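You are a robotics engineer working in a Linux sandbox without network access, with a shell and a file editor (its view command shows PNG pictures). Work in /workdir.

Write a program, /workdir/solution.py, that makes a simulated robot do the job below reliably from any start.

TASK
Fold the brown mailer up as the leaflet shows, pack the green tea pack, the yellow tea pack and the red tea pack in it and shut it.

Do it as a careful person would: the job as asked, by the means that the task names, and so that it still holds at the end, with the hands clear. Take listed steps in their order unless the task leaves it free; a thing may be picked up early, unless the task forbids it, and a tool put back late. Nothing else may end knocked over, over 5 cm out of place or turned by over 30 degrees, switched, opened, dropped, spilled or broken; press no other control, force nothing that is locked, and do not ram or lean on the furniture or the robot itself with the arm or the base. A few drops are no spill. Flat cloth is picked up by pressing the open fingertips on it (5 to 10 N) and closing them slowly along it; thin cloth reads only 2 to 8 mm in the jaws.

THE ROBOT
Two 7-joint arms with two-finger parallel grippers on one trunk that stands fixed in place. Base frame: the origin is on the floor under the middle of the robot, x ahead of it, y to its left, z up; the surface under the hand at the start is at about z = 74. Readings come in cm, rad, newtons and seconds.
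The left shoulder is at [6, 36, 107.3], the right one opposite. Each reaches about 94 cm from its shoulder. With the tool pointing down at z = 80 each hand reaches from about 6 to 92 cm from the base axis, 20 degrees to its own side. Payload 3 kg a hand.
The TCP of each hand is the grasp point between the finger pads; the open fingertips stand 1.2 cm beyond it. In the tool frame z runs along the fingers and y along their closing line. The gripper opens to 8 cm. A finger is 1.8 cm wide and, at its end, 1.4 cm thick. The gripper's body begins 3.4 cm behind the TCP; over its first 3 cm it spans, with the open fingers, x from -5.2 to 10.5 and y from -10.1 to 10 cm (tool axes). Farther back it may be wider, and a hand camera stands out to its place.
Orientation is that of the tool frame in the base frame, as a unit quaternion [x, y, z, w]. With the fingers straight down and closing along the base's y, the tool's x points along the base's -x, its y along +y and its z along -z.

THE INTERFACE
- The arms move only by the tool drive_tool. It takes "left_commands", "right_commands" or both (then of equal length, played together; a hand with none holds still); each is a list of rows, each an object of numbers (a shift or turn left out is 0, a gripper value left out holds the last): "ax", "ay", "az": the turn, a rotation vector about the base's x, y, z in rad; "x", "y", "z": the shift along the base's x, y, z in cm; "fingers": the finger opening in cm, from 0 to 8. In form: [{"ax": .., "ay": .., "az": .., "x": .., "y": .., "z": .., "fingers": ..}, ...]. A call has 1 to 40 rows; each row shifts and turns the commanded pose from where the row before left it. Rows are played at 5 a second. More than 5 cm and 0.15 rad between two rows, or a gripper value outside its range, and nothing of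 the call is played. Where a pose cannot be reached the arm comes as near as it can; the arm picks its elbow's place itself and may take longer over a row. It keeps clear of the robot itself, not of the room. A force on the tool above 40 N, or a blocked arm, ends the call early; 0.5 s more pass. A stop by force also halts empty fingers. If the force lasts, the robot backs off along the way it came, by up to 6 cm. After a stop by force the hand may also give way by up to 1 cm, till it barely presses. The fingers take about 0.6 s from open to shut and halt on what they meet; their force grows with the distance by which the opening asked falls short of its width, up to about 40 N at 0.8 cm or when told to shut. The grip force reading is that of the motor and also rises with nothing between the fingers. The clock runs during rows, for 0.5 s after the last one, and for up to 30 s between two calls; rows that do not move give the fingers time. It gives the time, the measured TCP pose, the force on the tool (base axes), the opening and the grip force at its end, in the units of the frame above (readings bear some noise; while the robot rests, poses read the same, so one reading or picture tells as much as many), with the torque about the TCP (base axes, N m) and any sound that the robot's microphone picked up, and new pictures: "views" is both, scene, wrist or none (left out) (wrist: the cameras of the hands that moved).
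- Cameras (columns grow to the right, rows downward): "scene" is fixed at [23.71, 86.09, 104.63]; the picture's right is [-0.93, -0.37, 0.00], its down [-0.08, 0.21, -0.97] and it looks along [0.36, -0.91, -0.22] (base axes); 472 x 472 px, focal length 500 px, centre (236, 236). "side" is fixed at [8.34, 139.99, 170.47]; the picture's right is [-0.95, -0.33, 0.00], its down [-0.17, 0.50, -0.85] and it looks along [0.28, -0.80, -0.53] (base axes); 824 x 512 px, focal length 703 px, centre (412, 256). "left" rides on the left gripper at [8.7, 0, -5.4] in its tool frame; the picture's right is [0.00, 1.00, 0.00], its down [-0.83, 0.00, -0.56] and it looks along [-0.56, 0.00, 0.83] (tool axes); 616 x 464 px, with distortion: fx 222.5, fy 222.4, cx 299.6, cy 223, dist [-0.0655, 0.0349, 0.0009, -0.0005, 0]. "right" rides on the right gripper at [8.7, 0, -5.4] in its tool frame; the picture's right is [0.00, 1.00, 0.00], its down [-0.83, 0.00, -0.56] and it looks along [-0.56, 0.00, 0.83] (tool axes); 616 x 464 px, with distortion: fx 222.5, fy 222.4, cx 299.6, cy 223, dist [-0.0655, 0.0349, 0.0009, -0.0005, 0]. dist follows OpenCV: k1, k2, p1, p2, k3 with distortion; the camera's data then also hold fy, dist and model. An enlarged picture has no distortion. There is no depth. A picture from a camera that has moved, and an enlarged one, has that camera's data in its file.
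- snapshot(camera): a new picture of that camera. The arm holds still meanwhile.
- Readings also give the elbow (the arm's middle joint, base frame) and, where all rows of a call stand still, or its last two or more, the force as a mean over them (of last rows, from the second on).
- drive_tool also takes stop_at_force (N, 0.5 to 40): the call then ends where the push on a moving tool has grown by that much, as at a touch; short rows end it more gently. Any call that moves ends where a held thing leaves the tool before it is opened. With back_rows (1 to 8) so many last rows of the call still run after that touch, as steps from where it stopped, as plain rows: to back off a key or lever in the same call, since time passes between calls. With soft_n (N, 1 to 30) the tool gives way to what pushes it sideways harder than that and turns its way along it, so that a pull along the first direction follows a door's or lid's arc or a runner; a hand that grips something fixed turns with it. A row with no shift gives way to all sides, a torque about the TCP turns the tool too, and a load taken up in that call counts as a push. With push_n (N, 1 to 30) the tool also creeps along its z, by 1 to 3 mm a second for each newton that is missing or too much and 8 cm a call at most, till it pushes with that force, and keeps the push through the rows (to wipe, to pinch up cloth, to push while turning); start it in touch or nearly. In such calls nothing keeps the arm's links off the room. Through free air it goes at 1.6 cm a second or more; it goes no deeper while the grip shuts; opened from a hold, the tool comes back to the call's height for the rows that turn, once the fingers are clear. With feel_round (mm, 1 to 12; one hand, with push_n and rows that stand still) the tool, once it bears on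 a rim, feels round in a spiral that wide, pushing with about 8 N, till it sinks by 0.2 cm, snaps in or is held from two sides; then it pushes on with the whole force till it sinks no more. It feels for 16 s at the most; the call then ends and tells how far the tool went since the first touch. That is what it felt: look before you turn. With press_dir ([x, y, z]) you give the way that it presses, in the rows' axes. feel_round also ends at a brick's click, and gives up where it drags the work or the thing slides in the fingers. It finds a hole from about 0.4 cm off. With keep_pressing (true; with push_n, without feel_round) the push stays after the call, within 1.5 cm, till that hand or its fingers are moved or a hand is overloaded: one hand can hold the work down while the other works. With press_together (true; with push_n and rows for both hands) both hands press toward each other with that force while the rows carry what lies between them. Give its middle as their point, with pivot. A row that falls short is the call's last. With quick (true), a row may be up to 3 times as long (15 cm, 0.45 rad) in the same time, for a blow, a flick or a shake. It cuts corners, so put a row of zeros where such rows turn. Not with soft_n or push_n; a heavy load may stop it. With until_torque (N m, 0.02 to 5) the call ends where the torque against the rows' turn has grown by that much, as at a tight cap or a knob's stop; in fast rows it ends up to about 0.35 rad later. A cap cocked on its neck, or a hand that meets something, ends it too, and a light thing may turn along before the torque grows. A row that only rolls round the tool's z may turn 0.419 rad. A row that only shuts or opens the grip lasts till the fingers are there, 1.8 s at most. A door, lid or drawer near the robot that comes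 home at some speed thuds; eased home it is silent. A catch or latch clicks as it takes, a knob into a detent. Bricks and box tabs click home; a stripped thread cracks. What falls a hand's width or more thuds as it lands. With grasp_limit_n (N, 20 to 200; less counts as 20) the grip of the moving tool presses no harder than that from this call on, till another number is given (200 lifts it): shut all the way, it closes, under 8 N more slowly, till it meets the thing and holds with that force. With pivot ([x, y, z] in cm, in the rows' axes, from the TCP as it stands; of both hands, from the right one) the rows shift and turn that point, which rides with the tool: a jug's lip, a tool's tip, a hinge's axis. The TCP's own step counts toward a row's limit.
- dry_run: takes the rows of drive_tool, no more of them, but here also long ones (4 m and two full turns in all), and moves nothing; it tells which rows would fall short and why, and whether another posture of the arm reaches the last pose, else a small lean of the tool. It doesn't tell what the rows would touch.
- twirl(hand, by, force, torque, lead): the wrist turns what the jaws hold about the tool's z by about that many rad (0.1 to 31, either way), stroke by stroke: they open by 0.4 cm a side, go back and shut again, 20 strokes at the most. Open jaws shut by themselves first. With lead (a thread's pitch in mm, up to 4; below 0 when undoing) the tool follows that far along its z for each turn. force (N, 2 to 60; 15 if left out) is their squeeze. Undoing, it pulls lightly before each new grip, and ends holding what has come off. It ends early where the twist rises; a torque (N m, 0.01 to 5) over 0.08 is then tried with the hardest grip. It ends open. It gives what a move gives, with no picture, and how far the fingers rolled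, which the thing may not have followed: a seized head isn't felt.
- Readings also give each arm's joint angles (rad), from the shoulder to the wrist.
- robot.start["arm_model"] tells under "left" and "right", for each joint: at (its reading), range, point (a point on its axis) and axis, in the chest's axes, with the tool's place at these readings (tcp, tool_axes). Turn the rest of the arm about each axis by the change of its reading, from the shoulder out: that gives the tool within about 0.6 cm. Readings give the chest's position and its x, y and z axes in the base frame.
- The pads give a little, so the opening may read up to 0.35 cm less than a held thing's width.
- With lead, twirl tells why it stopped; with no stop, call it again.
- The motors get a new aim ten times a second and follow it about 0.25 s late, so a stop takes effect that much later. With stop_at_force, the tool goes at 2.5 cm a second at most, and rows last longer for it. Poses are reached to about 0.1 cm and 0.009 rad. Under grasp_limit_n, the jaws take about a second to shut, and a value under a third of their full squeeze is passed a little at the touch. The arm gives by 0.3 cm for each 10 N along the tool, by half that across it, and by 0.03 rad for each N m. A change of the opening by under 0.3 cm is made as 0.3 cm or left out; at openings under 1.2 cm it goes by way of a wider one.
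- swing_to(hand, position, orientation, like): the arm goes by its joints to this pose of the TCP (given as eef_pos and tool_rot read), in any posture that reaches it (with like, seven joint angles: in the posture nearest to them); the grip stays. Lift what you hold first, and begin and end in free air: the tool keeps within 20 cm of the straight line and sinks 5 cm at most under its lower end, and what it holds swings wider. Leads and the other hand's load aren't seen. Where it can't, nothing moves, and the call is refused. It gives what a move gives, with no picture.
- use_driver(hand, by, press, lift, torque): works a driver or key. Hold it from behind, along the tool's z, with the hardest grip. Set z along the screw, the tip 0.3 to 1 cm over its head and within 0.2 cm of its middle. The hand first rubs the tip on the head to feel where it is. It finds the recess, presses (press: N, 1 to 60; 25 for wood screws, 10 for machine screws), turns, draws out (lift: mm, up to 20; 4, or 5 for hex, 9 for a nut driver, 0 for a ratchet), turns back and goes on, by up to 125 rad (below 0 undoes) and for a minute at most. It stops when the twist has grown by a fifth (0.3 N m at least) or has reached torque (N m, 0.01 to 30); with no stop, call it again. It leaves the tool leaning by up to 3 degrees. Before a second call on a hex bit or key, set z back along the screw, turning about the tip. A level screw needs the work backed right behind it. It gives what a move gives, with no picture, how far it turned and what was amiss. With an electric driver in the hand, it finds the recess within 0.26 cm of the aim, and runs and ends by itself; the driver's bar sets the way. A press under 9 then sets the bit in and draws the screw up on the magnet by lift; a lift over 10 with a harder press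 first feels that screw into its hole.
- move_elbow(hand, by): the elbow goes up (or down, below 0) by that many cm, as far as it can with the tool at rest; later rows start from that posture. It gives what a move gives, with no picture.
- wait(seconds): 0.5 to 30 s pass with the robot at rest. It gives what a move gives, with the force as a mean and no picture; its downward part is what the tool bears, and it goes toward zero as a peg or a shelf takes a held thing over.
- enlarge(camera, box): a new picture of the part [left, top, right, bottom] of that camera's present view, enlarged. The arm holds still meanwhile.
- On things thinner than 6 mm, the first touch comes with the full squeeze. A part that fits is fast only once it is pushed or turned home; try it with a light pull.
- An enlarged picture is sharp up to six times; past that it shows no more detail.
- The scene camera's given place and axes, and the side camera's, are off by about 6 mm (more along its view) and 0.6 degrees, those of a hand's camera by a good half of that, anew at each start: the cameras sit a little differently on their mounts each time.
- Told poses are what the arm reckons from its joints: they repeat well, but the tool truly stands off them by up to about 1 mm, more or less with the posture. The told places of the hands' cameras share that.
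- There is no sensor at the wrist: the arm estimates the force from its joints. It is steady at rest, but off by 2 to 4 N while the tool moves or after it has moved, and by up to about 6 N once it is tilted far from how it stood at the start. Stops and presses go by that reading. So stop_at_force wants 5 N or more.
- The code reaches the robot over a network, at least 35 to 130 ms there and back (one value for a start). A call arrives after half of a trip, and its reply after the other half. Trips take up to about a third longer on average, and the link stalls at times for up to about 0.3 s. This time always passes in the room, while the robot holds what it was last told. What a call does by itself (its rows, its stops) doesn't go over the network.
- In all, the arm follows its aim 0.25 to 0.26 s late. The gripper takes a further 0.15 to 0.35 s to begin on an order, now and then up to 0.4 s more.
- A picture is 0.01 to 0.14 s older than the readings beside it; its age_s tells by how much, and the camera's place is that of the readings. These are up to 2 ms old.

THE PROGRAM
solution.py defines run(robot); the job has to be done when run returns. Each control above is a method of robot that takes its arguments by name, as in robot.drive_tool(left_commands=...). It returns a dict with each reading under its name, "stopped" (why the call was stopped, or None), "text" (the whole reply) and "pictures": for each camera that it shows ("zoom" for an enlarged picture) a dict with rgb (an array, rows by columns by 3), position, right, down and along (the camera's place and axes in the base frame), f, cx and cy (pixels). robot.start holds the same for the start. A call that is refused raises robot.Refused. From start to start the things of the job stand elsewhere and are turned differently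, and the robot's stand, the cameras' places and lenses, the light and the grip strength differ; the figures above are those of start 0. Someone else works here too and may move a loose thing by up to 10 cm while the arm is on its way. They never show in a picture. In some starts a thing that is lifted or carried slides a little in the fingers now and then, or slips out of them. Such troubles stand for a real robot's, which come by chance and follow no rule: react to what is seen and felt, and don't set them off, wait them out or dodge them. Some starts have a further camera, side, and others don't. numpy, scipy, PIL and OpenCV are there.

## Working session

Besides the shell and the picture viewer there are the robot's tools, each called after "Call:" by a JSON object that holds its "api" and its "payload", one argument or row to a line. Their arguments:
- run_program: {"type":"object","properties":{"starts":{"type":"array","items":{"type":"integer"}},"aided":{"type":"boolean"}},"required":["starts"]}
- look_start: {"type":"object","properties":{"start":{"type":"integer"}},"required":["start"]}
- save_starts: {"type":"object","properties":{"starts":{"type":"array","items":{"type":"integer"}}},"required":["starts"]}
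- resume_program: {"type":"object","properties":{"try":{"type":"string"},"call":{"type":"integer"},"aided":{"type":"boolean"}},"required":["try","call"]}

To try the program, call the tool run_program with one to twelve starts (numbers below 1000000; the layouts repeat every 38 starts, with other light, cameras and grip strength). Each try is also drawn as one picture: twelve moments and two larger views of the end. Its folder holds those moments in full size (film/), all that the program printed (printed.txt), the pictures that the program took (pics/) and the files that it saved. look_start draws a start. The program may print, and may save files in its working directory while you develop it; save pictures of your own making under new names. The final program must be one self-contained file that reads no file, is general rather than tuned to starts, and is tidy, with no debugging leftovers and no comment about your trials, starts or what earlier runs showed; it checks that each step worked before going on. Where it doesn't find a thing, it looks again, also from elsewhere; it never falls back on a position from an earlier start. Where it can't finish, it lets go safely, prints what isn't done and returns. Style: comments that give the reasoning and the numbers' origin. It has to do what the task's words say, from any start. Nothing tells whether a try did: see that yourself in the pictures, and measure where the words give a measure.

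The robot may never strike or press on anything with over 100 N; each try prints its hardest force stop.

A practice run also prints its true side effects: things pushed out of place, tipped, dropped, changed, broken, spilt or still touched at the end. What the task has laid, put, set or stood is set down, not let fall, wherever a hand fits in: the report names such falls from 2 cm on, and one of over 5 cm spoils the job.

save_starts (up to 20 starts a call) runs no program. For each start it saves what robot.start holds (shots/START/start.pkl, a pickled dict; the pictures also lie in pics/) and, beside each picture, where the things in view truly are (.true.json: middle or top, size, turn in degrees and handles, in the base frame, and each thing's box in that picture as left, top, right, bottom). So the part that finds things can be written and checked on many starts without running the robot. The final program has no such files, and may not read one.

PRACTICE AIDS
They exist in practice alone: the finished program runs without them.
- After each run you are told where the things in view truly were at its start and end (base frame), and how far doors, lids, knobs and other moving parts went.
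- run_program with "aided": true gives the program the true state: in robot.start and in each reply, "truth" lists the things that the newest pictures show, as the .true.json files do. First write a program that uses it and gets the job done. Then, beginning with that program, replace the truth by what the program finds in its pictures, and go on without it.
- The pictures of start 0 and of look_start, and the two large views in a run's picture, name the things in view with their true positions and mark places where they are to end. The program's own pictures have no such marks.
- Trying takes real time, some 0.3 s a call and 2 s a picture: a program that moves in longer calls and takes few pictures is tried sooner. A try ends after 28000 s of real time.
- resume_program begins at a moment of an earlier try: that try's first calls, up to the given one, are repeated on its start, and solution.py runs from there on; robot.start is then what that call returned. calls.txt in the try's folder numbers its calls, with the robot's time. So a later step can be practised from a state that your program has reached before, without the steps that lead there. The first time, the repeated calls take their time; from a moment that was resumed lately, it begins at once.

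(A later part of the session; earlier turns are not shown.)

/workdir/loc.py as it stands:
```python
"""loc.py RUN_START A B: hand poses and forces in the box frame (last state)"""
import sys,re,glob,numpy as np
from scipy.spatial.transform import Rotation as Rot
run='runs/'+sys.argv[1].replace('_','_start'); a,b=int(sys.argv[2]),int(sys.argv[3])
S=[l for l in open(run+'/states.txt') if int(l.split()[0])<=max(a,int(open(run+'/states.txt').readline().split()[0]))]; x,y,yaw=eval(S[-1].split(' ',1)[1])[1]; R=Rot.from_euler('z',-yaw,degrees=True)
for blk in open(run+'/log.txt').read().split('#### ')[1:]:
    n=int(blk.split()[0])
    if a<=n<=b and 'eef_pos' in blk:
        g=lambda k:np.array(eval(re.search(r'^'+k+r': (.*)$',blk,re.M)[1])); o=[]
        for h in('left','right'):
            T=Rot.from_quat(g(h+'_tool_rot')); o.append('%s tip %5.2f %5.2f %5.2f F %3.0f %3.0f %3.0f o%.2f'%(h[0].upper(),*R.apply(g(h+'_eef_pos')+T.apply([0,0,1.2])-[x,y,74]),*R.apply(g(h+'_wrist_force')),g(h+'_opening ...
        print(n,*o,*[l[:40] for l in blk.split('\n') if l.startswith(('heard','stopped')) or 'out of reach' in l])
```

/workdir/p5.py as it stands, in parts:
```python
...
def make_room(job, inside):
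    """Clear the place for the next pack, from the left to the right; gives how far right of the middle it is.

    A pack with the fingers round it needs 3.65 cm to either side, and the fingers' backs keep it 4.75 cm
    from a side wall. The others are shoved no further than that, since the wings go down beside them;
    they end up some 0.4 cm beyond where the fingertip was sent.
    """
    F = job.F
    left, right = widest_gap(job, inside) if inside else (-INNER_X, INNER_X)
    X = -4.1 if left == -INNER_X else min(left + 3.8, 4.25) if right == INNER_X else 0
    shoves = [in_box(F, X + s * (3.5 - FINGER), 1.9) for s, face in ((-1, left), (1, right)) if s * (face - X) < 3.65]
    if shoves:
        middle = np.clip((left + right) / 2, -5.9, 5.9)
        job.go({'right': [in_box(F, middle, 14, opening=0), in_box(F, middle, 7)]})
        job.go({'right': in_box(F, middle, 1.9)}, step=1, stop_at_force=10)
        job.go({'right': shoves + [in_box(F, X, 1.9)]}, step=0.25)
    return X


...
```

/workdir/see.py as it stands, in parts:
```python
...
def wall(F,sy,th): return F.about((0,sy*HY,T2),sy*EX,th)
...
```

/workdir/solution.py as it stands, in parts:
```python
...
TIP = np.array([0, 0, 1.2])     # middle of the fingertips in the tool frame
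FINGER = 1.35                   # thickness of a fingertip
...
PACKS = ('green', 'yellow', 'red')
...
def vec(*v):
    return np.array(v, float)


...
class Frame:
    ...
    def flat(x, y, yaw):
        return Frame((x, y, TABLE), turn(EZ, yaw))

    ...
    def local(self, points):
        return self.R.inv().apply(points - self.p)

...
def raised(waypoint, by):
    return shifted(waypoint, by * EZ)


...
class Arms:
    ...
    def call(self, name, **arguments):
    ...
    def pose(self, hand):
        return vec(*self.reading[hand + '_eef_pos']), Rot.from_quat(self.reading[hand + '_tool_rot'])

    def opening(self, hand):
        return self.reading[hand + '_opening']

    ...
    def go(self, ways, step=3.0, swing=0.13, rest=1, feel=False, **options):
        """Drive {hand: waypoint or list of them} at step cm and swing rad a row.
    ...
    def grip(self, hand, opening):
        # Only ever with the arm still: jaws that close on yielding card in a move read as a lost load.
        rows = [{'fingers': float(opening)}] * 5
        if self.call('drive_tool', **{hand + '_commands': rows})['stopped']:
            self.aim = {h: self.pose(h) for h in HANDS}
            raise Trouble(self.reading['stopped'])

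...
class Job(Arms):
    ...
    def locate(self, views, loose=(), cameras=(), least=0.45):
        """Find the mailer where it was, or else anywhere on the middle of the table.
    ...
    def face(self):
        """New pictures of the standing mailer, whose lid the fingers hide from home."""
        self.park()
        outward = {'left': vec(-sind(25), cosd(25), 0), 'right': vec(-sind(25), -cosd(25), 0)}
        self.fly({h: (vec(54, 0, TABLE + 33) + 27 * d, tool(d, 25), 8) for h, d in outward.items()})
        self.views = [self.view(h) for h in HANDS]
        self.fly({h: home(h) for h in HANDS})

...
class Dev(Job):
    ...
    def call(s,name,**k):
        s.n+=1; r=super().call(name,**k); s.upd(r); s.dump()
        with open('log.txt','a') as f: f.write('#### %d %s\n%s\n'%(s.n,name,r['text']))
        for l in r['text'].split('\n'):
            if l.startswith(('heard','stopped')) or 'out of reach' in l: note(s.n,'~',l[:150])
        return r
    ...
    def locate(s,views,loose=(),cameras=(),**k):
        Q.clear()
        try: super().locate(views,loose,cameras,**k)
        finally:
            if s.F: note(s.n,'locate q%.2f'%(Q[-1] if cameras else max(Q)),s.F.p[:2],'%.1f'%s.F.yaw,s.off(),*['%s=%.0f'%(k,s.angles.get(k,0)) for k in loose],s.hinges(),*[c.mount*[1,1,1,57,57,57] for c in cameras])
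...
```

```bash
cd /workdir && python loc.py 148_2008 311 335 | cut -d' ' -f1,12- | sed 's/.*R tip/R/' | cut -c1-70; python loc.py 148_1030 313 319 | sed 's/L tip.*R tip/R/' | cut -c1-70; grep -E 'locate' runs/148_start2008/notes.txt | sed -n '10,14p' | cut -c1-80; grep gap runs/148_start2008/notes.txt; grep -E 'locate' runs/148_start1030/notes.txt | sed -n '10,14p' | cut -c1-80
```

```text
R  5.89 -0.01  6.97 F  -2  -0   0 o0.00
R  5.92  0.01  1.94 F  -1   0   1 o0.00
R  4.22 -0.05  1.90 F  -2  -0   0 o0.00
R  4.24 -0.02 25.33 F  -2  -1  -1 o0.00
R 20.13  3.03 29.19 F  -3  -1  -0 o0.00
R 30.85  4.98 31.85 F  -3  -1   0 o7.96
R 27.33 23.06 13.50 F  -2   1  -0 o5.47
R 27.27 23.04  7.59 F  -1  -1   2 o5.47
R 27.20 22.95  4.02 F  -1  -0   1 o5.47
R 27.22 22.99  1.53 F  -1  -0  -0 o5.47
R 27.25 22.94  1.55 F  -1  -0  -1 o3.89
R 27.22 22.90  6.07 F  -2  -0  -1 o3.89
R 26.97  2.54  6.08 F  -2   1  -0 o3.89
R  4.29 -0.03  9.21 F  -2  -1  -0 o3.89
R  4.20  0.05  3.38 F  -2  -1  -0 o3.89
R  4.17  0.05  3.33 F  -2  -1  -0 o3.89 stopped in row 4 (right hand):
R 27.30 22.90  3.01 F  -1  -0  -0 o3.89
R 27.29 22.89  3.00 F  -1  -0  -0 o3.89
R 27.26 22.93  1.56 F  -1  -0   0 o3.89 stopped in row 13 (right hand)
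313 R  5.85  0.00  6.98 F  -0   1   1 o0.00
314 R  5.84  0.07  1.89 F  -0   2   1 o0.00
315 R  4.22 -0.01  1.86 F  -1   2   1 o0.00
316 R  4.27  0.01 25.35 F  -1   0  -0 o0.00
317 R 20.06  3.68 29.21 F   1   1   0 o0.00
318 R 30.74  6.10 31.84 F   1   2   1 o7.96
76 locate q0.97 [56.97  5.37] -107.5 off [-0.04  0.02] 0.5 RFE=88
91 locate q0.94 [51.49 -0.07] -104.9 off [-0.07 -0.01] -0.1 RFE=89
91 locate q0.95 [51.49 -0.06] -104.9 off [-0.06 -0.01] -0.1 RFE=89
116 locate q0.95 [51.59  0.18] -104.6 off [-0.03  0.  ] 0.6 RBE=90 RFE=88
116 locate q0.95 [51.59  0.18] -104.6 off [-0.03  0.  ] 0.6 RBE=90 RFE=88
281 gap [-2.  9.] green [-4.09  0.15  1.8 ] -0
311 gap [4. 9.] green [-4.1   0.16  1.8 ] -0 yellow [1.62 0.01 1.8 ] 1
348 gap [1.1 9. ] green [-5.1   0.06  1.8 ] -0 yellow [-1.05 -0.01  1.8 ] -0
385 gap [1.2 9. ] green [-5.16  0.12  1.8 ] -0 yellow [-1.09 -0.05  1.8 ] -0
76 locate q0.88 [60.76  7.85] 0.3 off [-0.06  0.05] -0.3 LBE=89
93 locate q0.92 [50.94  0.05] -105.1 off [-0.04 -0.05] 0.1 LBE=89
93 locate q0.92 [50.94  0.05] -105.1 off [-0.04 -0.05] 0.1 LBE=89
118 locate q0.93 [51.03  0.3 ] -105.8 off [ 0.   -0.03] -0.2 LBE=89 RFE=91
118 locate q0.93 [51.03  0.3 ] -105.8 off [ 0.   -0.03] -0.2 LBE=89 RFE=91
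```

```bash
cd /workdir && ls runs/133_start1022 runs/134_start1022 | head -20; grep -n -A12 'def make_room' runs/133_start1022/solution.py 2>/dev/null | tail -9; grep -E 'gap|moved' runs/134_start1022/notes.txt | cut -c1-120 | tail -12; grep -c truth runs/148_start2008/log.txt
```

```text
runs/133_start1022:
calls.txt
film
film.png
pics
printed.txt
solution.py

runs/134_start1022:
calls.txt
film
film.png
pics
printed.txt
solution.py
0grep: runs/134_start1022/notes.txt: No such file or directory
```

```bash
cd /workdir && grep -n -B1 -A3 'shoves = ' runs/133_start1022/solution.py | cut -c1-170; cat > e_pk.py <<'E'
def packs(job,tag):
    job.call('snapshot',camera='right'); T=job.T; m=T['brown mailer']; M=Frame.flat(*m['centre'][:2],m['yaw']); p,R=job.pose('right')
    print(tag,*['%.2f'%job.F.local(vec(*T[c+' tea pack']['centre']))[0] for c in PACKS],'box',job.F.local(vec(*m['centre']))[:2],'tip',job.F.local(p+R.apply(TIP)),job.opening('right'))
lower0=lower
def lower(job,hand,w):
    packs(job,'above'); job.go({hand: raised(w, 1.5)}, step=1); packs(job,'1.5'); r=lower0(job,hand,w); packs(job,'low %.2f'%r); return r
def release(job, hand):
    job.grip(hand, job.opening(hand) + 0.36); packs(job,'open')
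    job.load = None
    job.go({hand: raised(job.aim[hand], 2.7)}, step=1); packs(job,'up')
for name in ('fold_wing','start_tuck','crease_tuck'):
    def mk(f,name):
        def g(job,*a): f(job,*a); job.face(); job.locate(job.views,['lid']); packs(job,name)
        return g
    globals()[name]=mk(globals()[name],name)
def shut_lid(job): raise SystemExit
run0=run
def run(robot):
    try: run0(robot)
    except SystemExit: pass
E
grep -n -B3 'gap \[3.8' runs/148_start2023/notes.txt | cut -c1-60; ./mk res 148_start2023 321 e_pk.py
```

```text
133-316 moved yellow tea pack [50.9, -1.8, 77.3] [50.9, -1.8
134-316 ~ stopped in row 12 (right hand): the force on the t
135-326 locate q0.91 [51.15 -0.19] -104.6 off [-0.1   0.03] 
136:329 gap [3.8 9. ] green [-4.37  0.15  1.8 ] -0 yellow [1
```

Call:
{"api": "resume_program", "payload": {
  "try": "148_start2023",
  "call": 321,
  "aided": true
}}

```text
start 2023: the program ran to its end; ended at 919 s after 156 calls; force stops 0; side effects: none; picture: runs/149_start2023/film.png
truly, at the start (base frame, cm): brown mailer middle [64.7, 7.1, 74.1], turned 121.0 degrees; green tea pack middle [68.8, 31.9, 75.5], turned 54.0 degrees; brown mailer inside top [64.4, 6.9, 74.3], turned 121.0 degrees; yellow tea pack middle [52.2, -28.6, 75.5], turned 71.0 degrees; red tea pack middle [69.4, -22.2, 75.5], turned -167.0 degrees; brown mailer right inner wall middle [54.8, 23.5, 74.1], turned to 0.0 degrees (shut 90.0, open 0.0); brown mailer right front ear middle [65.9, 21.9, 74.1], turned to -0.0 degrees (shut 90.0, open 0.0); brown mailer right wall top middle [56.5, 20.8, 74.1], turned to 0.0 degrees (shut 90.0, open 0.0); brown mailer right outer wall middle [58.1, 18.0, 74.1], turned to -0.0 degrees (shut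 90.0, open 0.0); brown mailer right back ear middle [51.0, 13.0, 74.1], turned to 0.0 degrees (shut 90.0, open 0.0); brown mailer front wall middle [72.2, 11.6, 74.1], turned to 0.0 degrees (shut 90.0, open 0.0); brown mailer left lid wing middle [55.2, -11.2, 74.1], turned to 0.0 degrees (shut 90.0, open 0.0); brown mailer left back ear middle [63.5, -7.8, 74.1], turned to 0.0 degrees (shut 90.0, open 0.0); brown mailer left inner wall middle [74.6, -9.3, 74.1], turned to 0.0 degrees (shut 90.0, open 0.0); brown mailer back wall middle [57.1, 2.5, 74.1], turned to -0.0 degrees (shut 90.0, open 0.0); brown mailer right lid wing middle [44.1, 7.3, 74.1], turned to 0.0 degrees (shut 90.0, open 0.0)
truly, at the end (base frame, cm): brown mailer middle [53.9, -0.7, 74.1], turned -104.0 degrees; green tea pack middle [55.1, 4.9, 75.8], turned 75.0 degrees; brown mailer inside top [54.3, -0.8, 74.3], turned -104.0 degrees; yellow tea pack middle [54.0, 0.8, 75.8], turned 76.0 degrees; red tea pack middle [52.5, -4.8, 75.8], turned 76.0 degrees; brown mailer right lid wing middle [55.3, -10.0, 85.8], turned to 91.8 degrees (shut 90.0, open 0.0); brown mailer tuck flap middle [57.4, -1.6, 92.9], turned to 53.6 degrees (shut 90.0, open 0.0); brown mailer left lid wing middle [59.6, 6.7, 85.8], turned to 92.8 degrees (shut 90.0, open 0.0); brown mailer right wall top middle [51.6, -10.0, 80.0], turned to 88.1 degrees (shut 90.0, open 0.0); brown mailer left wall top middle [56.3, 8.5, 80.0], turned to 88.3 degrees (shut 90.0, open 0.0); brown mailer right outer wall middle [51.5, -10.3, 77.1], turned to 89.5 degrees (shut 90.0, open 0.0); brown mailer right back ear middle [54.8, -10.8, 76.9], turned to 89.5 degrees (shut 90.0, open 0.0); brown mailer right inner wall middle [51.7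, -9.6, 77.1], turned to 91.2 degrees (shut 90.0, open 0.0); brown mailer right front ear middle [48.4, -9.1, 76.9], turned to 89.5 degrees (shut 90.0, open 0.0); brown mailer lid middle [59.5, -2.2, 85.7], turned to 1.5 degrees (shut 90.0, open 0.0); brown mailer left front ear middle [53.1, 9.3, 76.9], turned to 89.5 degrees (shut 90.0, open 0.0)
truly, parts that move: brown mailer right inner wall turns from 90 (shut) to 0 (open) degrees: 0 at the start, 0 to 111.8 on the way, 91.2 at the end; brown mailer right front ear turns from 90 (shut) to 0 (open) degrees: -0 at the start, -0 to 155.6 on the way, 89.5 at the end; brown mailer right wall top turns from 90 (shut) to 0 (open) degrees: 0 at the start, 0 to 89.6 on the way, 88.1 at the end; brown mailer right outer wall turns from 90 (shut) to 0 (open) degrees: -0 at the start, -0 to 90.3 on the way, 89.5 at the end; brown mailer right back ear turns from 90 (shut) to 0 (open) degrees: 0 at the start, 0 to 156.8 on the way, 89.5 at the end; brown mailer front wall turns from 90 (shut) to 0 (open) degrees: 0 at the start, 0 to 91.7 on the way, 89.9 at the end; brown mailer left lid wing turns from 90 (shut) to 0 (open) degrees: 0 at the start, 0 to 158.5 on the way, 92.8 at the end; brown mailer left back ear turns from 90 (shut) to 0 (open) degrees: 0 at the start, 0 to 159.6 on the way, 89.5 at the end
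above -5.33 -1.27 4.14 box [-0.11  0.03] tip [4.08 0.04 9.2 ] 3.84
1.5 -5.33 -1.27 4.11 box [-0.11  0.03] tip [4.06 0.05 3.35] 3.84
low -0.06 -5.33 -1.27 4.01 box [-0.11  0.03] tip [4.01 0.05 1.79] 3.84
open -5.93 -1.81 3.92 box [-0.3  -0.02] tip [4.01 0.05 1.79] 4.24
up -5.93 -1.81 4.01 box [-0.3  -0.02] tip [3.98 0.02 4.53] 4.24
fold_wing -5.77 -1.62 4.18 box [-0.14  0.  ] tip [30.88  5.33 31.87] 7.98
fold_wing -5.79 -1.67 4.15 box [-0.17  0.04] tip [30.83  5.42 31.88] 8.0
start_tuck -5.82 -1.70 4.13 box [-0.1   0.13] tip [30.64  3.33 31.83] 8.0
crease_tuck -5.87 -1.63 4.17 box [-0.15  0.03] tip [30.61  2.49 31.83] 8.0
```

```bash
cd /workdir && diff <(sed -n '/^def widest_gap/,/^def is_inside/p' runs/133_start1022/solution.py) <(sed -n '/^def widest_gap/,/^def is_inside/p' runs/135_start1024/solution.py) | cut -c1-150; diff <(sed -n '/^def put_in/,/^def widest/p' runs/133_start1022/solution.py) <(sed -n '/^def put_in/,/^def widest/p' runs/135_start1024/solution.py) | cut -c1-150
```

```text
14,15c14,15
< def find_room(job, inside):
<     """Where the next pack can go, from the left to the right; None if the others had to be shoved aside first.
---
> def make_room(job, inside):
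>     """Clear the place for the next pack, from the left to the right; gives how far right of the middle it is.
17c17,18
<     With the fingers round it a pack takes up 3.45 cm to either side, and their backs keep it 4.75 cm from a side wall.
---
>     A pack with the fingers round it needs 3.65 cm to either side, and the fingers' backs keep it 4.75 cm
>     from a side wall. The others are shoved no further than that, since the wings go down beside them.
18a20
>     F = job.F
20,30c22,29
<     X = -4.1 if left == -INNER_X else min(left + 3.9, 4.25) if right == INNER_X else 0
<     tight = [s for s, face in ((-1, left), (1, right)) if s * (face - X) < 3.45]
<     if not tight:
<         return X
<     middle = np.clip((left + right) / 2, -5.9, 5.9)
<     job.go({'right': [in_box(job.F, middle, 14, opening=0), in_box(job.F, middle, 7)]})
<     job.go({'right': in_box(job.F, middle, 1.9)}, step=1, stop_at_force=10)
<     for s in tight:
<         job.go({'right': in_box(job.F, X + s * (4.4 - FINGER), 1.9)}, step=0.25)
<     job.go({'right': in_box(job.F, X, 1.9)})
<     return None
---
>     X = -4.1 if left == -INNER_X else min(left + 3.8, 4.25) if right == INNER_X else 0
>     shoves = [in_box(F, X + s * (3.65 - FINGER), 1.9) for s, face in ((-1, left), (1, right)) if s * (face - X) < 3.65]
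>     if shoves:
>         middle = np.clip((left + right) / 2, -5.9, 5.9)
>         job.go({'right': [in_box(F, middle, 14, opening=0), in_box(F, middle, 7)]})
>         job.go({'right': in_box(F, middle, 1.9)}, step=1, stop_at_force=10)
>         job.go({'right': shoves + [in_box(F, X, 1.9)]}, step=0.25)
>     return X
```

```bash
cd /workdir && cat > e_pk.py <<'E'
def packs(job,tag):
    job.call('snapshot',camera='right'); T=job.T; m=T['brown mailer']; M=Frame.flat(*m['centre'][:2],m['yaw']); p,R=job.pose('right')
    print(tag,*['%.2f'%job.F.local(vec(*T[c+' tea pack']['centre']))[0] for c in PACKS],'box',job.F.local(vec(*m['centre']))[:2],'tip',job.F.local(p+R.apply(TIP)),job.opening('right'),job.reading['right_finger_force'])
def release(job, hand):
    packs(job,'low'); w=job.opening(hand)
    job.grip(hand, w-0.1); packs(job,'eased')
    job.grip(hand, w + 0.36); packs(job,'open')
    job.load = None
    job.go({hand: raised(job.aim[hand], 2.7)}, step=1); packs(job,'up'); raise SystemExit
run0=run
def run(robot):
    try: run0(robot)
    except SystemExit: pass
E
./mk res 148_start2023 321 e_pk.py
```

```text
(no output)
```

Call:
{"api": "resume_program", "payload": {
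  "try": "148_start2023",
  "call": 321,
  "aided": true
}}

```text
start 2023: the program ran to its end; ended at 684 s after 36 calls; force stops 0; side effects: none; picture: runs/150_start2023/film.png
truly, at the start (base frame, cm): brown mailer middle [64.7, 7.1, 74.1], turned 121.0 degrees; green tea pack middle [68.8, 31.9, 75.5], turned 54.0 degrees; brown mailer inside top [64.4, 6.9, 74.3], turned 121.0 degrees; yellow tea pack middle [52.2, -28.6, 75.5], turned 71.0 degrees; red tea pack middle [69.4, -22.2, 75.5], turned -167.0 degrees; brown mailer right inner wall middle [54.8, 23.5, 74.1], turned to 0.0 degrees (shut 90.0, open 0.0); brown mailer right front ear middle [65.9, 21.9, 74.1], turned to -0.0 degrees (shut 90.0, open 0.0); brown mailer right wall top middle [56.5, 20.8, 74.1], turned to 0.0 degrees (shut 90.0, open 0.0); brown mailer right outer wall middle [58.1, 18.0, 74.1], turned to -0.0 degrees (shut 90.0, open 0.0); brown mailer right back ear middle [51.0, 13.0, 74.1], turned to 0.0 degrees (shut 90.0, open 0.0); brown mailer front wall middle [72.2, 11.6, 74.1], turned to 0.0 degrees (shut 90.0, open 0.0); brown mailer left lid wing middle [55.2, -11.2, 74.1], turned to 0.0 degrees (shut 90.0, open 0.0); brown mailer left back ear middle [63.5, -7.8, 74.1], turned to 0.0 degrees (shut 90.0, open 0.0); brown mailer left inner wall middle [74.6, -9.3, 74.1], turned to 0.0 degrees (shut 90.0, open 0.0); brown mailer back wall middle [57.1, 2.5, 74.1], turned to -0.0 degrees (shut 90.0, open 0.0); brown mailer right lid wing middle [44.1, 7.3, 74.1], turned to 0.0 degrees (shut 90.0, open 0.0)
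truly, at the end (base frame, cm): brown mailer middle [51.1, -0.4, 74.1], turned -105.0 degrees; green tea pack middle [52.7, 5.3, 75.8], turned 75.0 degrees; brown mailer inside top [51.5, -0.5, 74.3], turned -105.0 degrees; yellow tea pack middle [51.7, 1.4, 75.8], turned 75.0 degrees; red tea pack middle [50.3, -4.4, 75.8], turned 75.0 degrees; brown mailer right wall top middle [48.7, -9.6, 80.0], turned to 88.3 degrees (shut 90.0, open 0.0); brown mailer right inner wall middle [48.8, -9.2, 77.1], turned to 91.0 degrees (shut 90.0, open 0.0); brown mailer right outer wall middle [48.6, -9.9, 77.1], turned to 89.5 degrees (shut 90.0, open 0.0); brown mailer right front ear middle [45.5, -8.7, 76.9], turned to 89.5 degrees (shut 90.0, open 0.0); brown mailer back wall middle [56.8, -1.9, 77.1], turned to 89.4 degrees (shut 90.0, open 0.0); brown mailer front wall middle [45.4, 1.1, 77.0], turned to 89.9 degrees (shut 90.0, open 0.0); brown mailer lid middle [56.9, -1.9, 85.7], turned to -0.2 degrees (shut 90.0, open 0.0); brown mailer right lid wing middle [54.2, -12.4, 85.8], turned to 0.2 degrees (shut 90.0, open 0.0); brown mailer left inner wall middle [53.4, 8.5, 77.1], turned to 90.9 degrees (shut 90.0, open 0.0); brown mailer left wall top middle [53.5, 8.9, 80.0], turned to 88.4 degrees (shut 90.0, open 0.0); brown mailer left outer wall middle [53.6, 9.2, 77.1], turned to 89.5 degrees (shut 90.0, open 0.0)
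truly, parts that move: brown mailer right inner wall turns from 90 (shut) to 0 (open) degrees: 0 at the start, 0 to 91 on the way, 91 at the end; brown mailer right front ear turns from 90 (shut) to 0 (open) degrees: -0 at the start, -0 to 89.5 on the way, 89.5 at the end; brown mailer right wall top turns from 90 (shut) to 0 (open) degrees: 0 at the start, 0 to 88.3 on the way, 88.3 at the end; brown mailer right outer wall turns from 90 (shut) to 0 (open) degrees: -0 at the start, -0 to 89.5 on the way, 89.5 at the end; brown mailer right back ear turns from 90 (shut) to 0 (open) degrees: 0 at the start, 0 to 0 on the way, 0 at the end; brown mailer front wall turns from 90 (shut) to 0 (open) degrees: 0 at the start, 0 to 89.9 on the way, 89.9 at the end; brown mailer left lid wing turns from 90 (shut) to 0 (open) degrees: 0 at the start, 0 to 0.1 on the way, 0.1 at the end; brown mailer left back ear turns from 90 (shut) to 0 (open) degrees: 0 at the start, 0 to 89.5 on the way, 89.5 at the end
low -5.23 -1.18 4.28 box [-0.11  0.03] tip [4.21 0.12 1.89] 3.84 38.8
eased -5.23 -1.18 4.28 box [-0.11  0.03] tip [4.21 0.11 1.89] 3.93 12.0
open -5.71 -1.69 4.28 box [0.21 0.01] tip [4.21 0.11 1.88] 4.22 0.0
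up -5.71 -1.69 4.28 box [0.21 0.01] tip [4.23 0.03 4.6 ] 4.22 0.2
```

```bash
cd /workdir && sed -i 's/(3.5 - FINGER)/(3.9 - FINGER)/' p5.py && sed -i "/eased/d" e_pk.py && ./mk res 148_start2023 321 e_pk.py
```

```text
(no output)
```

Call:
{"api": "resume_program", "payload": {
  "try": "148_start2023",
  "call": 321,
  "aided": true
}}

```text
start 2023: the program ran to its end; ended at 683 s after 34 calls; force stops 0; side effects: none; picture: runs/151_start2023/film.png
truly, at the start (base frame, cm): brown mailer middle [64.7, 7.1, 74.1], turned 121.0 degrees; green tea pack middle [68.8, 31.9, 75.5], turned 54.0 degrees; brown mailer inside top [64.4, 6.9, 74.3], turned 121.0 degrees; yellow tea pack middle [52.2, -28.6, 75.5], turned 71.0 degrees; red tea pack middle [69.4, -22.2, 75.5], turned -167.0 degrees; brown mailer right inner wall middle [54.8, 23.5, 74.1], turned to 0.0 degrees (shut 90.0, open 0.0); brown mailer right front ear middle [65.9, 21.9, 74.1], turned to -0.0 degrees (shut 90.0, open 0.0); brown mailer right wall top middle [56.5, 20.8, 74.1], turned to 0.0 degrees (shut 90.0, open 0.0); brown mailer right outer wall middle [58.1, 18.0, 74.1], turned to -0.0 degrees (shut 90.0, open 0.0); brown mailer right back ear middle [51.0, 13.0, 74.1], turned to 0.0 degrees (shut 90.0, open 0.0); brown mailer front wall middle [72.2, 11.6, 74.1], turned to 0.0 degrees (shut 90.0, open 0.0); brown mailer left lid wing middle [55.2, -11.2, 74.1], turned to 0.0 degrees (shut 90.0, open 0.0); brown mailer left back ear middle [63.5, -7.8, 74.1], turned to 0.0 degrees (shut 90.0, open 0.0); brown mailer left inner wall middle [74.6, -9.3, 74.1], turned to 0.0 degrees (shut 90.0, open 0.0); brown mailer back wall middle [57.1, 2.5, 74.1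], turned to -0.0 degrees (shut 90.0, open 0.0); brown mailer right lid wing middle [44.1, 7.3, 74.1], turned to 0.0 degrees (shut 90.0, open 0.0)
truly, at the end (base frame, cm): brown mailer middle [51.2, -0.2, 74.1], turned -105.0 degrees; green tea pack middle [52.7, 5.2, 75.8], turned 75.0 degrees; brown mailer inside top [51.5, -0.3, 74.3], turned -105.0 degrees; yellow tea pack middle [51.7, 1.3, 75.8], turned 75.0 degrees; red tea pack middle [50.1, -4.4, 75.8], turned 75.0 degrees; brown mailer right wall top middle [48.7, -9.4, 80.0], turned to 88.3 degrees (shut 90.0, open 0.0); brown mailer right inner wall middle [48.8, -9.0, 77.1], turned to 91.0 degrees (shut 90.0, open 0.0); brown mailer right outer wall middle [48.6, -9.7, 77.1], turned to 89.5 degrees (shut 90.0, open 0.0); brown mailer right front ear middle [45.5, -8.5, 76.9], turned to 89.5 degrees (shut 90.0, open 0.0); brown mailer back wall middle [56.9, -1.7, 77.1], turned to 89.4 degrees (shut 90.0, open 0.0); brown mailer front wall middle [45.5, 1.3, 77.0], turned to 89.9 degrees (shut 90.0, open 0.0); brown mailer lid middle [57.0, -1.7, 85.7], turned to -0.2 degrees (shut 90.0, open 0.0); brown mailer right lid wing middle [54.2, -12.2, 85.8], turned to 0.2 degrees (shut 90.0, open 0.0); brown mailer left inner wall middle [53.5, 8.7, 77.1], turned to 90.9 degrees (shut 90.0, open 0.0); brown mailer left wall top middle [53.6, 9.0, 80.0], turned to 88.4 degrees (shut 90.0, open 0.0); brown mailer left outer wall middle [53.7, 9.3, 77.1], turned to 89.5 degrees (shut 90.0, open 0.0)
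truly, parts that move: brown mailer right inner wall turns from 90 (shut) to 0 (open) degrees: 0 at the start, 0 to 91 on the way, 91 at the end; brown mailer right front ear turns from 90 (shut) to 0 (open) degrees: -0 at the start, -0 to 89.5 on the way, 89.5 at the end; brown mailer right wall top turns from 90 (shut) to 0 (open) degrees: 0 at the start, 0 to 88.3 on the way, 88.3 at the end; brown mailer right outer wall turns from 90 (shut) to 0 (open) degrees: -0 at the start, -0 to 89.5 on the way, 89.5 at the end; brown mailer right back ear turns from 90 (shut) to 0 (open) degrees: 0 at the start, 0 to 0 on the way, 0 at the end; brown mailer front wall turns from 90 (shut) to 0 (open) degrees: 0 at the start, 0 to 89.9 on the way, 89.9 at the end; brown mailer left lid wing turns from 90 (shut) to 0 (open) degrees: 0 at the start, 0 to 0.1 on the way, 0.1 at the end; brown mailer left back ear turns from 90 (shut) to 0 (open) degrees: 0 at the start, 0 to 89.5 on the way, 89.5 at the end
low -5.64 -1.69 4.11 box [-0.11  0.03] tip [4.07 0.09 1.92] 3.84 39.0
open -5.62 -1.59 4.33 box [-0.02  0.06] tip [4.2  0.06 1.92] 4.24 0.0
up -5.62 -1.59 4.33 box [-0.02  0.06] tip [4.16 0.08 4.56] 4.24 0.0
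```

```bash
cd /workdir && python - <<'E'
s=open('p5.py').read()
old=s[s.index("    A pack with the fingers round it needs 3.65"):s.index("    F = job.F\n    left, right")]
new='''    A pack with the fingers round it needs 3.65 cm to either side, and the fingers' backs keep it 4.75 cm
    from a side wall. The others are shoved just beyond that, where the opening jaws do not flick them,
    and no further, since the wings go down beside them.
    """
'''
s=s.replace(old,new).replace("(3.9 - FINGER)","(3.85 - FINGER)")
open('p5.py','w').write(s)
E
./mk; mkdir -p old/c17; cp p[1-6].py solution.py old/c17/; python -m pyflakes solution.py 2>/dev/null; python -c "import ast;ast.parse(open('solution.py').read())"; awk 'length>125' solution.py
```

```text
(no output)
```

Call:
{"api": "run_program", "payload": {
  "starts": [1036,1037,1038,1039,1040,1041,1042,1043,1044,1045,1046,1047]
}}

```text
start 1036: the program ran to its end; ended at 899 s after 450 calls; force stops 0; side effects: none; picture: runs/152_start1036/film.png
truly, at the start (base frame, cm): brown mailer middle [59.4, -14.4, 74.1], turned -26.0 degrees; green tea pack middle [60.5, 32.2, 75.5], turned -113.0 degrees; brown mailer inside top [59.5, -14.1, 74.3], turned -26.0 degrees; yellow tea pack middle [50.3, -33.0, 75.5], turned -146.0 degrees; red tea pack middle [53.3, -49.2, 75.5], turned 131.0 degrees; brown mailer left lid wing middle [57.3, 6.1, 74.1], turned to 0.0 degrees (shut 90.0, open 0.0); brown mailer left back ear middle [52.3, -1.3, 74.1], turned to 0.0 degrees (shut 90.0, open 0.0); brown mailer lid middle [67.0, 1.3, 74.1], turned to -0.0 degrees (shut 90.0, open 0.0); brown mailer tuck flap middle [70.6, 8.7, 74.1], turned to -0.0 degrees (shut 90.0, open 0.0); brown mailer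 back wall middle [63.2, -6.5, 74.1], turned to -0.0 degrees (shut 90.0, open 0.0); brown mailer front wall middle [55.5, -22.3, 74.1], turned to 0.0 degrees (shut 90.0, open 0.0); brown mailer left wall top middle [45.0, -7.4, 74.1], turned to 0.0 degrees (shut 90.0, open 0.0); brown mailer left outer wall middle [47.9, -8.8, 74.1], turned to -0.0 degrees (shut 90.0, open 0.0); brown mailer left inner wall middle [42.1, -6.0, 74.1], turned to 0.0 degrees (shut 90.0, open 0.0); brown mailer right front ear middle [66.4, -27.5, 74.1], turned to -0.0 degrees (shut 90.0, open 0.0); brown mailer left front ear middle [44.7, -16.9, 74.1], turned to -0.0 degrees (shut 90.0, open 0.0)
truly, at the end (base frame, cm): brown mailer middle [53.0, 0.1, 74.1], turned -104.0 degrees; green tea pack middle [54.9, 5.7, 75.8], turned -104.0 degrees; brown mailer inside top [53.4, 0.0, 74.3], turned -104.0 degrees; yellow tea pack middle [53.5, 1.9, 75.8], turned -104.0 degrees; red tea pack middle [51.9, -4.0, 75.8], turned 76.0 degrees; brown mailer right wall top middle [50.7, -9.1, 80.0], turned to 89.8 degrees (shut 90.0, open 0.0); brown mailer left wall top middle [55.3, 9.3, 80.0], turned to 87.3 degrees (shut 90.0, open 0.0); brown mailer left front ear middle [52.1, 10.1, 77.0], turned to 89.5 degrees (shut 90.0, open 0.0); brown mailer right outer wall middle [50.6, -9.5, 77.1], turned to 89.5 degrees (shut 90.0, open 0.0); brown mailer right back ear middle [53.9, -9.9, 76.9], turned to 89.5 degrees (shut 90.0, open 0.0); brown mailer right lid wing middle [50.9, -8.2, 77.8], turned to 93.4 degrees (shut 90.0, open 0.0); brown mailer right inner wall middle [50.8, -8.8, 77.1], turned to 89.5 degrees (shut 90.0, open 0.0); brown mailer left outer wall middle [55.4, 9.7, 77.1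], turned to 89.5 degrees (shut 90.0, open 0.0); brown mailer left lid wing middle [55.1, 8.4, 77.8], turned to 92.8 degrees (shut 90.0, open 0.0); brown mailer left inner wall middle [55.2, 9.0, 77.1], turned to 92.0 degrees (shut 90.0, open 0.0); brown mailer right front ear middle [47.5, -8.3, 77.0], turned to 89.5 degrees (shut 90.0, open 0.0)
truly, parts that move: brown mailer left lid wing turns from 90 (shut) to 0 (open) degrees: 0 at the start, 0 to 158.4 on the way, 92.8 at the end; brown mailer left back ear turns from 90 (shut) to 0 (open) degrees: 0 at the start, 0 to 153.9 on the way, 89.5 at the end; brown mailer lid turns from 90 (shut) to 0 (open) degrees: -0 at the start, -1.4 to 89.5 on the way, 89.5 at the end; brown mailer tuck flap turns from 90 (shut) to 0 (open) degrees: -0 at the start, -0.2 to 115.3 on the way, 90.1 at the end; brown mailer back wall turns from 90 (shut) to 0 (open) degrees: -0 at the start, -0.1 to 91.3 on the way, 91.2 at the end; brown mailer front wall turns from 90 (shut) to 0 (open) degrees: 0 at the start, 0 to 91.2 on the way, 89.2 at the end; brown mailer left wall top turns from 90 (shut) to 0 (open) degrees: 0 at the start, 0 to 88.5 on the way, 87.3 at the end; brown mailer left outer wall turns from 90 (shut) to 0 (open) degrees: -0 at the start, -0 to 89.9 on the way, 89.5 at the end
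The mailer is folded, packed and shut.

start 1037: the program ran to its end; ended at 938 s after 448 calls; force stops 0; side effects: none; picture: runs/152_start1037/film.png
truly, at the start (base frame, cm): brown mailer middle [58.1, 1.6, 74.1], turned 131.0 degrees; green tea pack middle [70.6, 41.5, 75.5], turned -73.0 degrees; brown mailer inside top [57.8, 1.3, 74.3], turned 131.0 degrees; yellow tea pack middle [61.9, -24.0, 75.5], turned 62.0 degrees; red tea pack middle [85.5, -19.9, 75.5], turned -111.0 degrees; brown mailer right front ear middle [56.7, 16.4, 74.1], turned to -0.0 degrees (shut 90.0, open 0.0); brown mailer front wall middle [64.7, 7.3, 74.1], turned to 0.0 degrees (shut 90.0, open 0.0); brown mailer right outer wall middle [49.8, 11.2, 74.1], turned to -0.0 degrees (shut 90.0, open 0.0); brown mailer right wall top middle [47.6, 13.7, 74.1], turned to 0.0 degrees (shut 90.0, open 0.0); brown mailer right inner wall middle [45.6, 16.1, 74.1], turned to 0.0 degrees (shut 90.0, open 0.0); brown mailer left lid wing middle [51.9, -18.1, 74.1], turned to 0.0 degrees (shut 90.0, open 0.0); brown mailer right back ear middle [43.6, 5.1, 74.1], turned to 0.0 degrees (shut 90.0, open 0.0); brown mailer left back ear middle [59.4, -13.2, 74.1], turned to 0.0 degrees (shut 90.0, open 0.0); brown mailer left front ear middle [72.6, -1.9, 74.1], turned to -0.0 degrees (shut 90.0, open 0.0); brown mailer back wall middle [51.4, -4.2, 74.1], turned to -0.0 degrees (shut 90.0, open 0.0); brown mailer left inner wall middle [70.6, -12.9, 74.1], turned to 0.0 degrees (shut 90.0, open 0.0)
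truly, at the end (base frame, cm): brown mailer middle [53.5, -0.8, 74.1], turned -105.0 degrees; green tea pack middle [55.2, 4.8, 75.8], turned -105.0 degrees; brown mailer inside top [53.9, -0.9, 74.3], turned -105.0 degrees; yellow tea pack middle [53.9, 1.0, 75.8], turned 75.0 degrees; red tea pack middle [52.4, -4.8, 75.8], turned -105.0 degrees; brown mailer right wall top middle [51.0, -10.0, 80.0], turned to 88.6 degrees (shut 90.0, open 0.0); brown mailer left wall top middle [56.0, 8.4, 80.0], turned to 88.7 degrees (shut 90.0, open 0.0); brown mailer right outer wall middle [50.9, -10.3, 77.1], turned to 89.5 degrees (shut 90.0, open 0.0); brown mailer right back ear middle [54.1, -10.8, 76.9], turned to 89.5 degrees (shut 90.0, open 0.0); brown mailer right lid wing middle [51.2, -9.0, 77.6], turned to 94.0 degrees (shut 90.0, open 0.0); brown mailer right inner wall middle [51.1, -9.6, 77.1], turned to 90.6 degrees (shut 90.0, open 0.0); brown mailer right front ear middle [47.8, -9.1, 77.0], turned to 89.5 degrees (shut 90.0, open 0.0); brown mailer left front ear middle [52.8, 9.3, 77.0], turned to 89.5 degrees (shut 90.0, open 0.0); brown mailer left outer wall middle [56.1, 8.7, 77.1], turned to 89.5 degrees (shut 90.0, open 0.0); brown mailer left lid wing middle [55.8, 7.5, 77.6], turned to 92.6 degrees (shut 90.0, open 0.0); brown mailer left inner wall middle [55.9, 8.0, 77.1], turned to 90.6 degrees (shut 90.0, open 0.0)
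truly, parts that move: brown mailer right front ear turns from 90 (shut) to 0 (open) degrees: -0 at the start, -0 to 154.5 on the way, 89.5 at the end; brown mailer front wall turns from 90 (shut) to 0 (open) degrees: 0 at the start, 0 to 91.8 on the way, 89.3 at the end; brown mailer right outer wall turns from 90 (shut) to 0 (open) degrees: -0 at the start, -0 to 90.3 on the way, 89.5 at the end; brown mailer right wall top turns from 90 (shut) to 0 (open) degrees: 0 at the start, 0 to 90.1 on the way, 88.6 at the end; brown mailer right inner wall turns from 90 (shut) to 0 (open) degrees: 0 at the start, 0 to 113.7 on the way, 90.6 at the end; brown mailer left lid wing turns from 90 (shut) to 0 (open) degrees: 0 at the start, 0 to 157.8 on the way, 92.6 at the end; brown mailer right back ear turns from 90 (shut) to 0 (open) degrees: 0 at the start, 0 to 156.3 on the way, 89.5 at the end; brown mailer left back ear turns from 90 (shut) to 0 (open) degrees: 0 at the start, 0 to 158.1 on the way, 89.5 at the end
The mailer is folded, packed and shut.

start 1038: the program ran to its end; ended at 957 s after 484 calls; force stops 0; side effects: none; picture: runs/152_start1038/film.png
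truly, at the start (base frame, cm): brown mailer middle [61.3, 7.0, 74.1], turned -63.0 degrees; green tea pack middle [80.7, 35.6, 75.5], turned 84.0 degrees; brown mailer inside top [61.7, 7.1, 74.3], turned -63.0 degrees; yellow tea pack middle [56.1, -28.1, 75.5], turned 88.0 degrees; red tea pack middle [57.0, -21.4, 75.5], turned 88.0 degrees; brown mailer left wall top middle [53.9, 21.1, 74.1], turned to 0.0 degrees (shut 90.0, open 0.0); brown mailer left outer wall middle [55.4, 18.3, 74.1], turned to -0.0 degrees (shut 90.0, open 0.0); brown mailer left front ear middle [48.0, 13.7, 74.1], turned to -0.0 degrees (shut 90.0, open 0.0); brown mailer left inner wall middle [52.5, 24.0, 74.1], turned to 0.0 degrees (shut 90.0, open 0.0); brown mailer right front ear middle [59.2, -7.8, 74.1], turned to -0.0 degrees (shut 90.0, open 0.0); brown mailer left back ear middle [63.4, 21.7, 74.1], turned to 0.0 degrees (shut 90.0, open 0.0); brown mailer right inner wall middle [70.2, -10.0, 74.1], turned to 0.0 degrees (shut 90.0, open 0.0); brown mailer front wall middle [53.5, 2.9, 74.1], turned to 0.0 degrees (shut 90.0, open 0.0); brown mailer right wall top middle [68.7, -7.2, 74.1], turned to 0.0 degrees (shut 90.0, open 0.0); brown mailer right outer wall middle [67.2, -4.4, 74.1], turned to -0.0 degrees (shut 90.0, open 0.0); brown mailer back wall middle [69.1, 11.0, 74.1], turned to -0.0 degrees (shut 90.0, open 0.0)
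truly, at the end (base frame, cm): brown mailer middle [54.8, -1.4, 74.1], turned -103.0 degrees; green tea pack middle [55.9, 4.4, 75.8], turned 78.0 degrees; brown mailer inside top [55.2, -1.5, 74.3], turned -103.0 degrees; yellow tea pack middle [54.9, 0.4, 75.8], turned 78.0 degrees; red tea pack middle [53.6, -5.4, 75.8], turned 78.0 degrees; brown mailer right wall top middle [52.7, -10.7, 80.0], turned to 88.3 degrees (shut 90.0, open 0.0); brown mailer right outer wall middle [52.6, -11.0, 77.1], turned to 89.5 degrees (shut 90.0, open 0.0); brown mailer right lid wing middle [52.8, -9.8, 77.8], turned to 92.5 degrees (shut 90.0, open 0.0); brown mailer left wall top middle [56.9, 7.9, 80.0], turned to 89.0 degrees (shut 90.0, open 0.0); brown mailer right inner wall middle [52.8, -10.3, 77.1], turned to 91.0 degrees (shut 90.0, open 0.0); brown mailer right front ear middle [49.5, -9.9, 77.0], turned to 89.5 degrees (shut 90.0, open 0.0); brown mailer left front ear middle [53.7, 8.6, 77.0], turned to 89.5 degrees (shut 90.0, open 0.0); brown mailer left outer wall middle [57.0, 8.2, 77.1], turned to 89.5 degrees (shut 90.0, open 0.0); brown mailer left lid wing middle [56.6, 7.0, 77.8], turned to 93.8 degrees (shut 90.0, open 0.0); brown mailer left inner wall middle [56.8, 7.5, 77.1], turned to 90.3 degrees (shut 90.0, open 0.0); brown mailer left back ear middle [60.0, 7.2, 76.9], turned to 89.5 degrees (shut 90.0, open 0.0)
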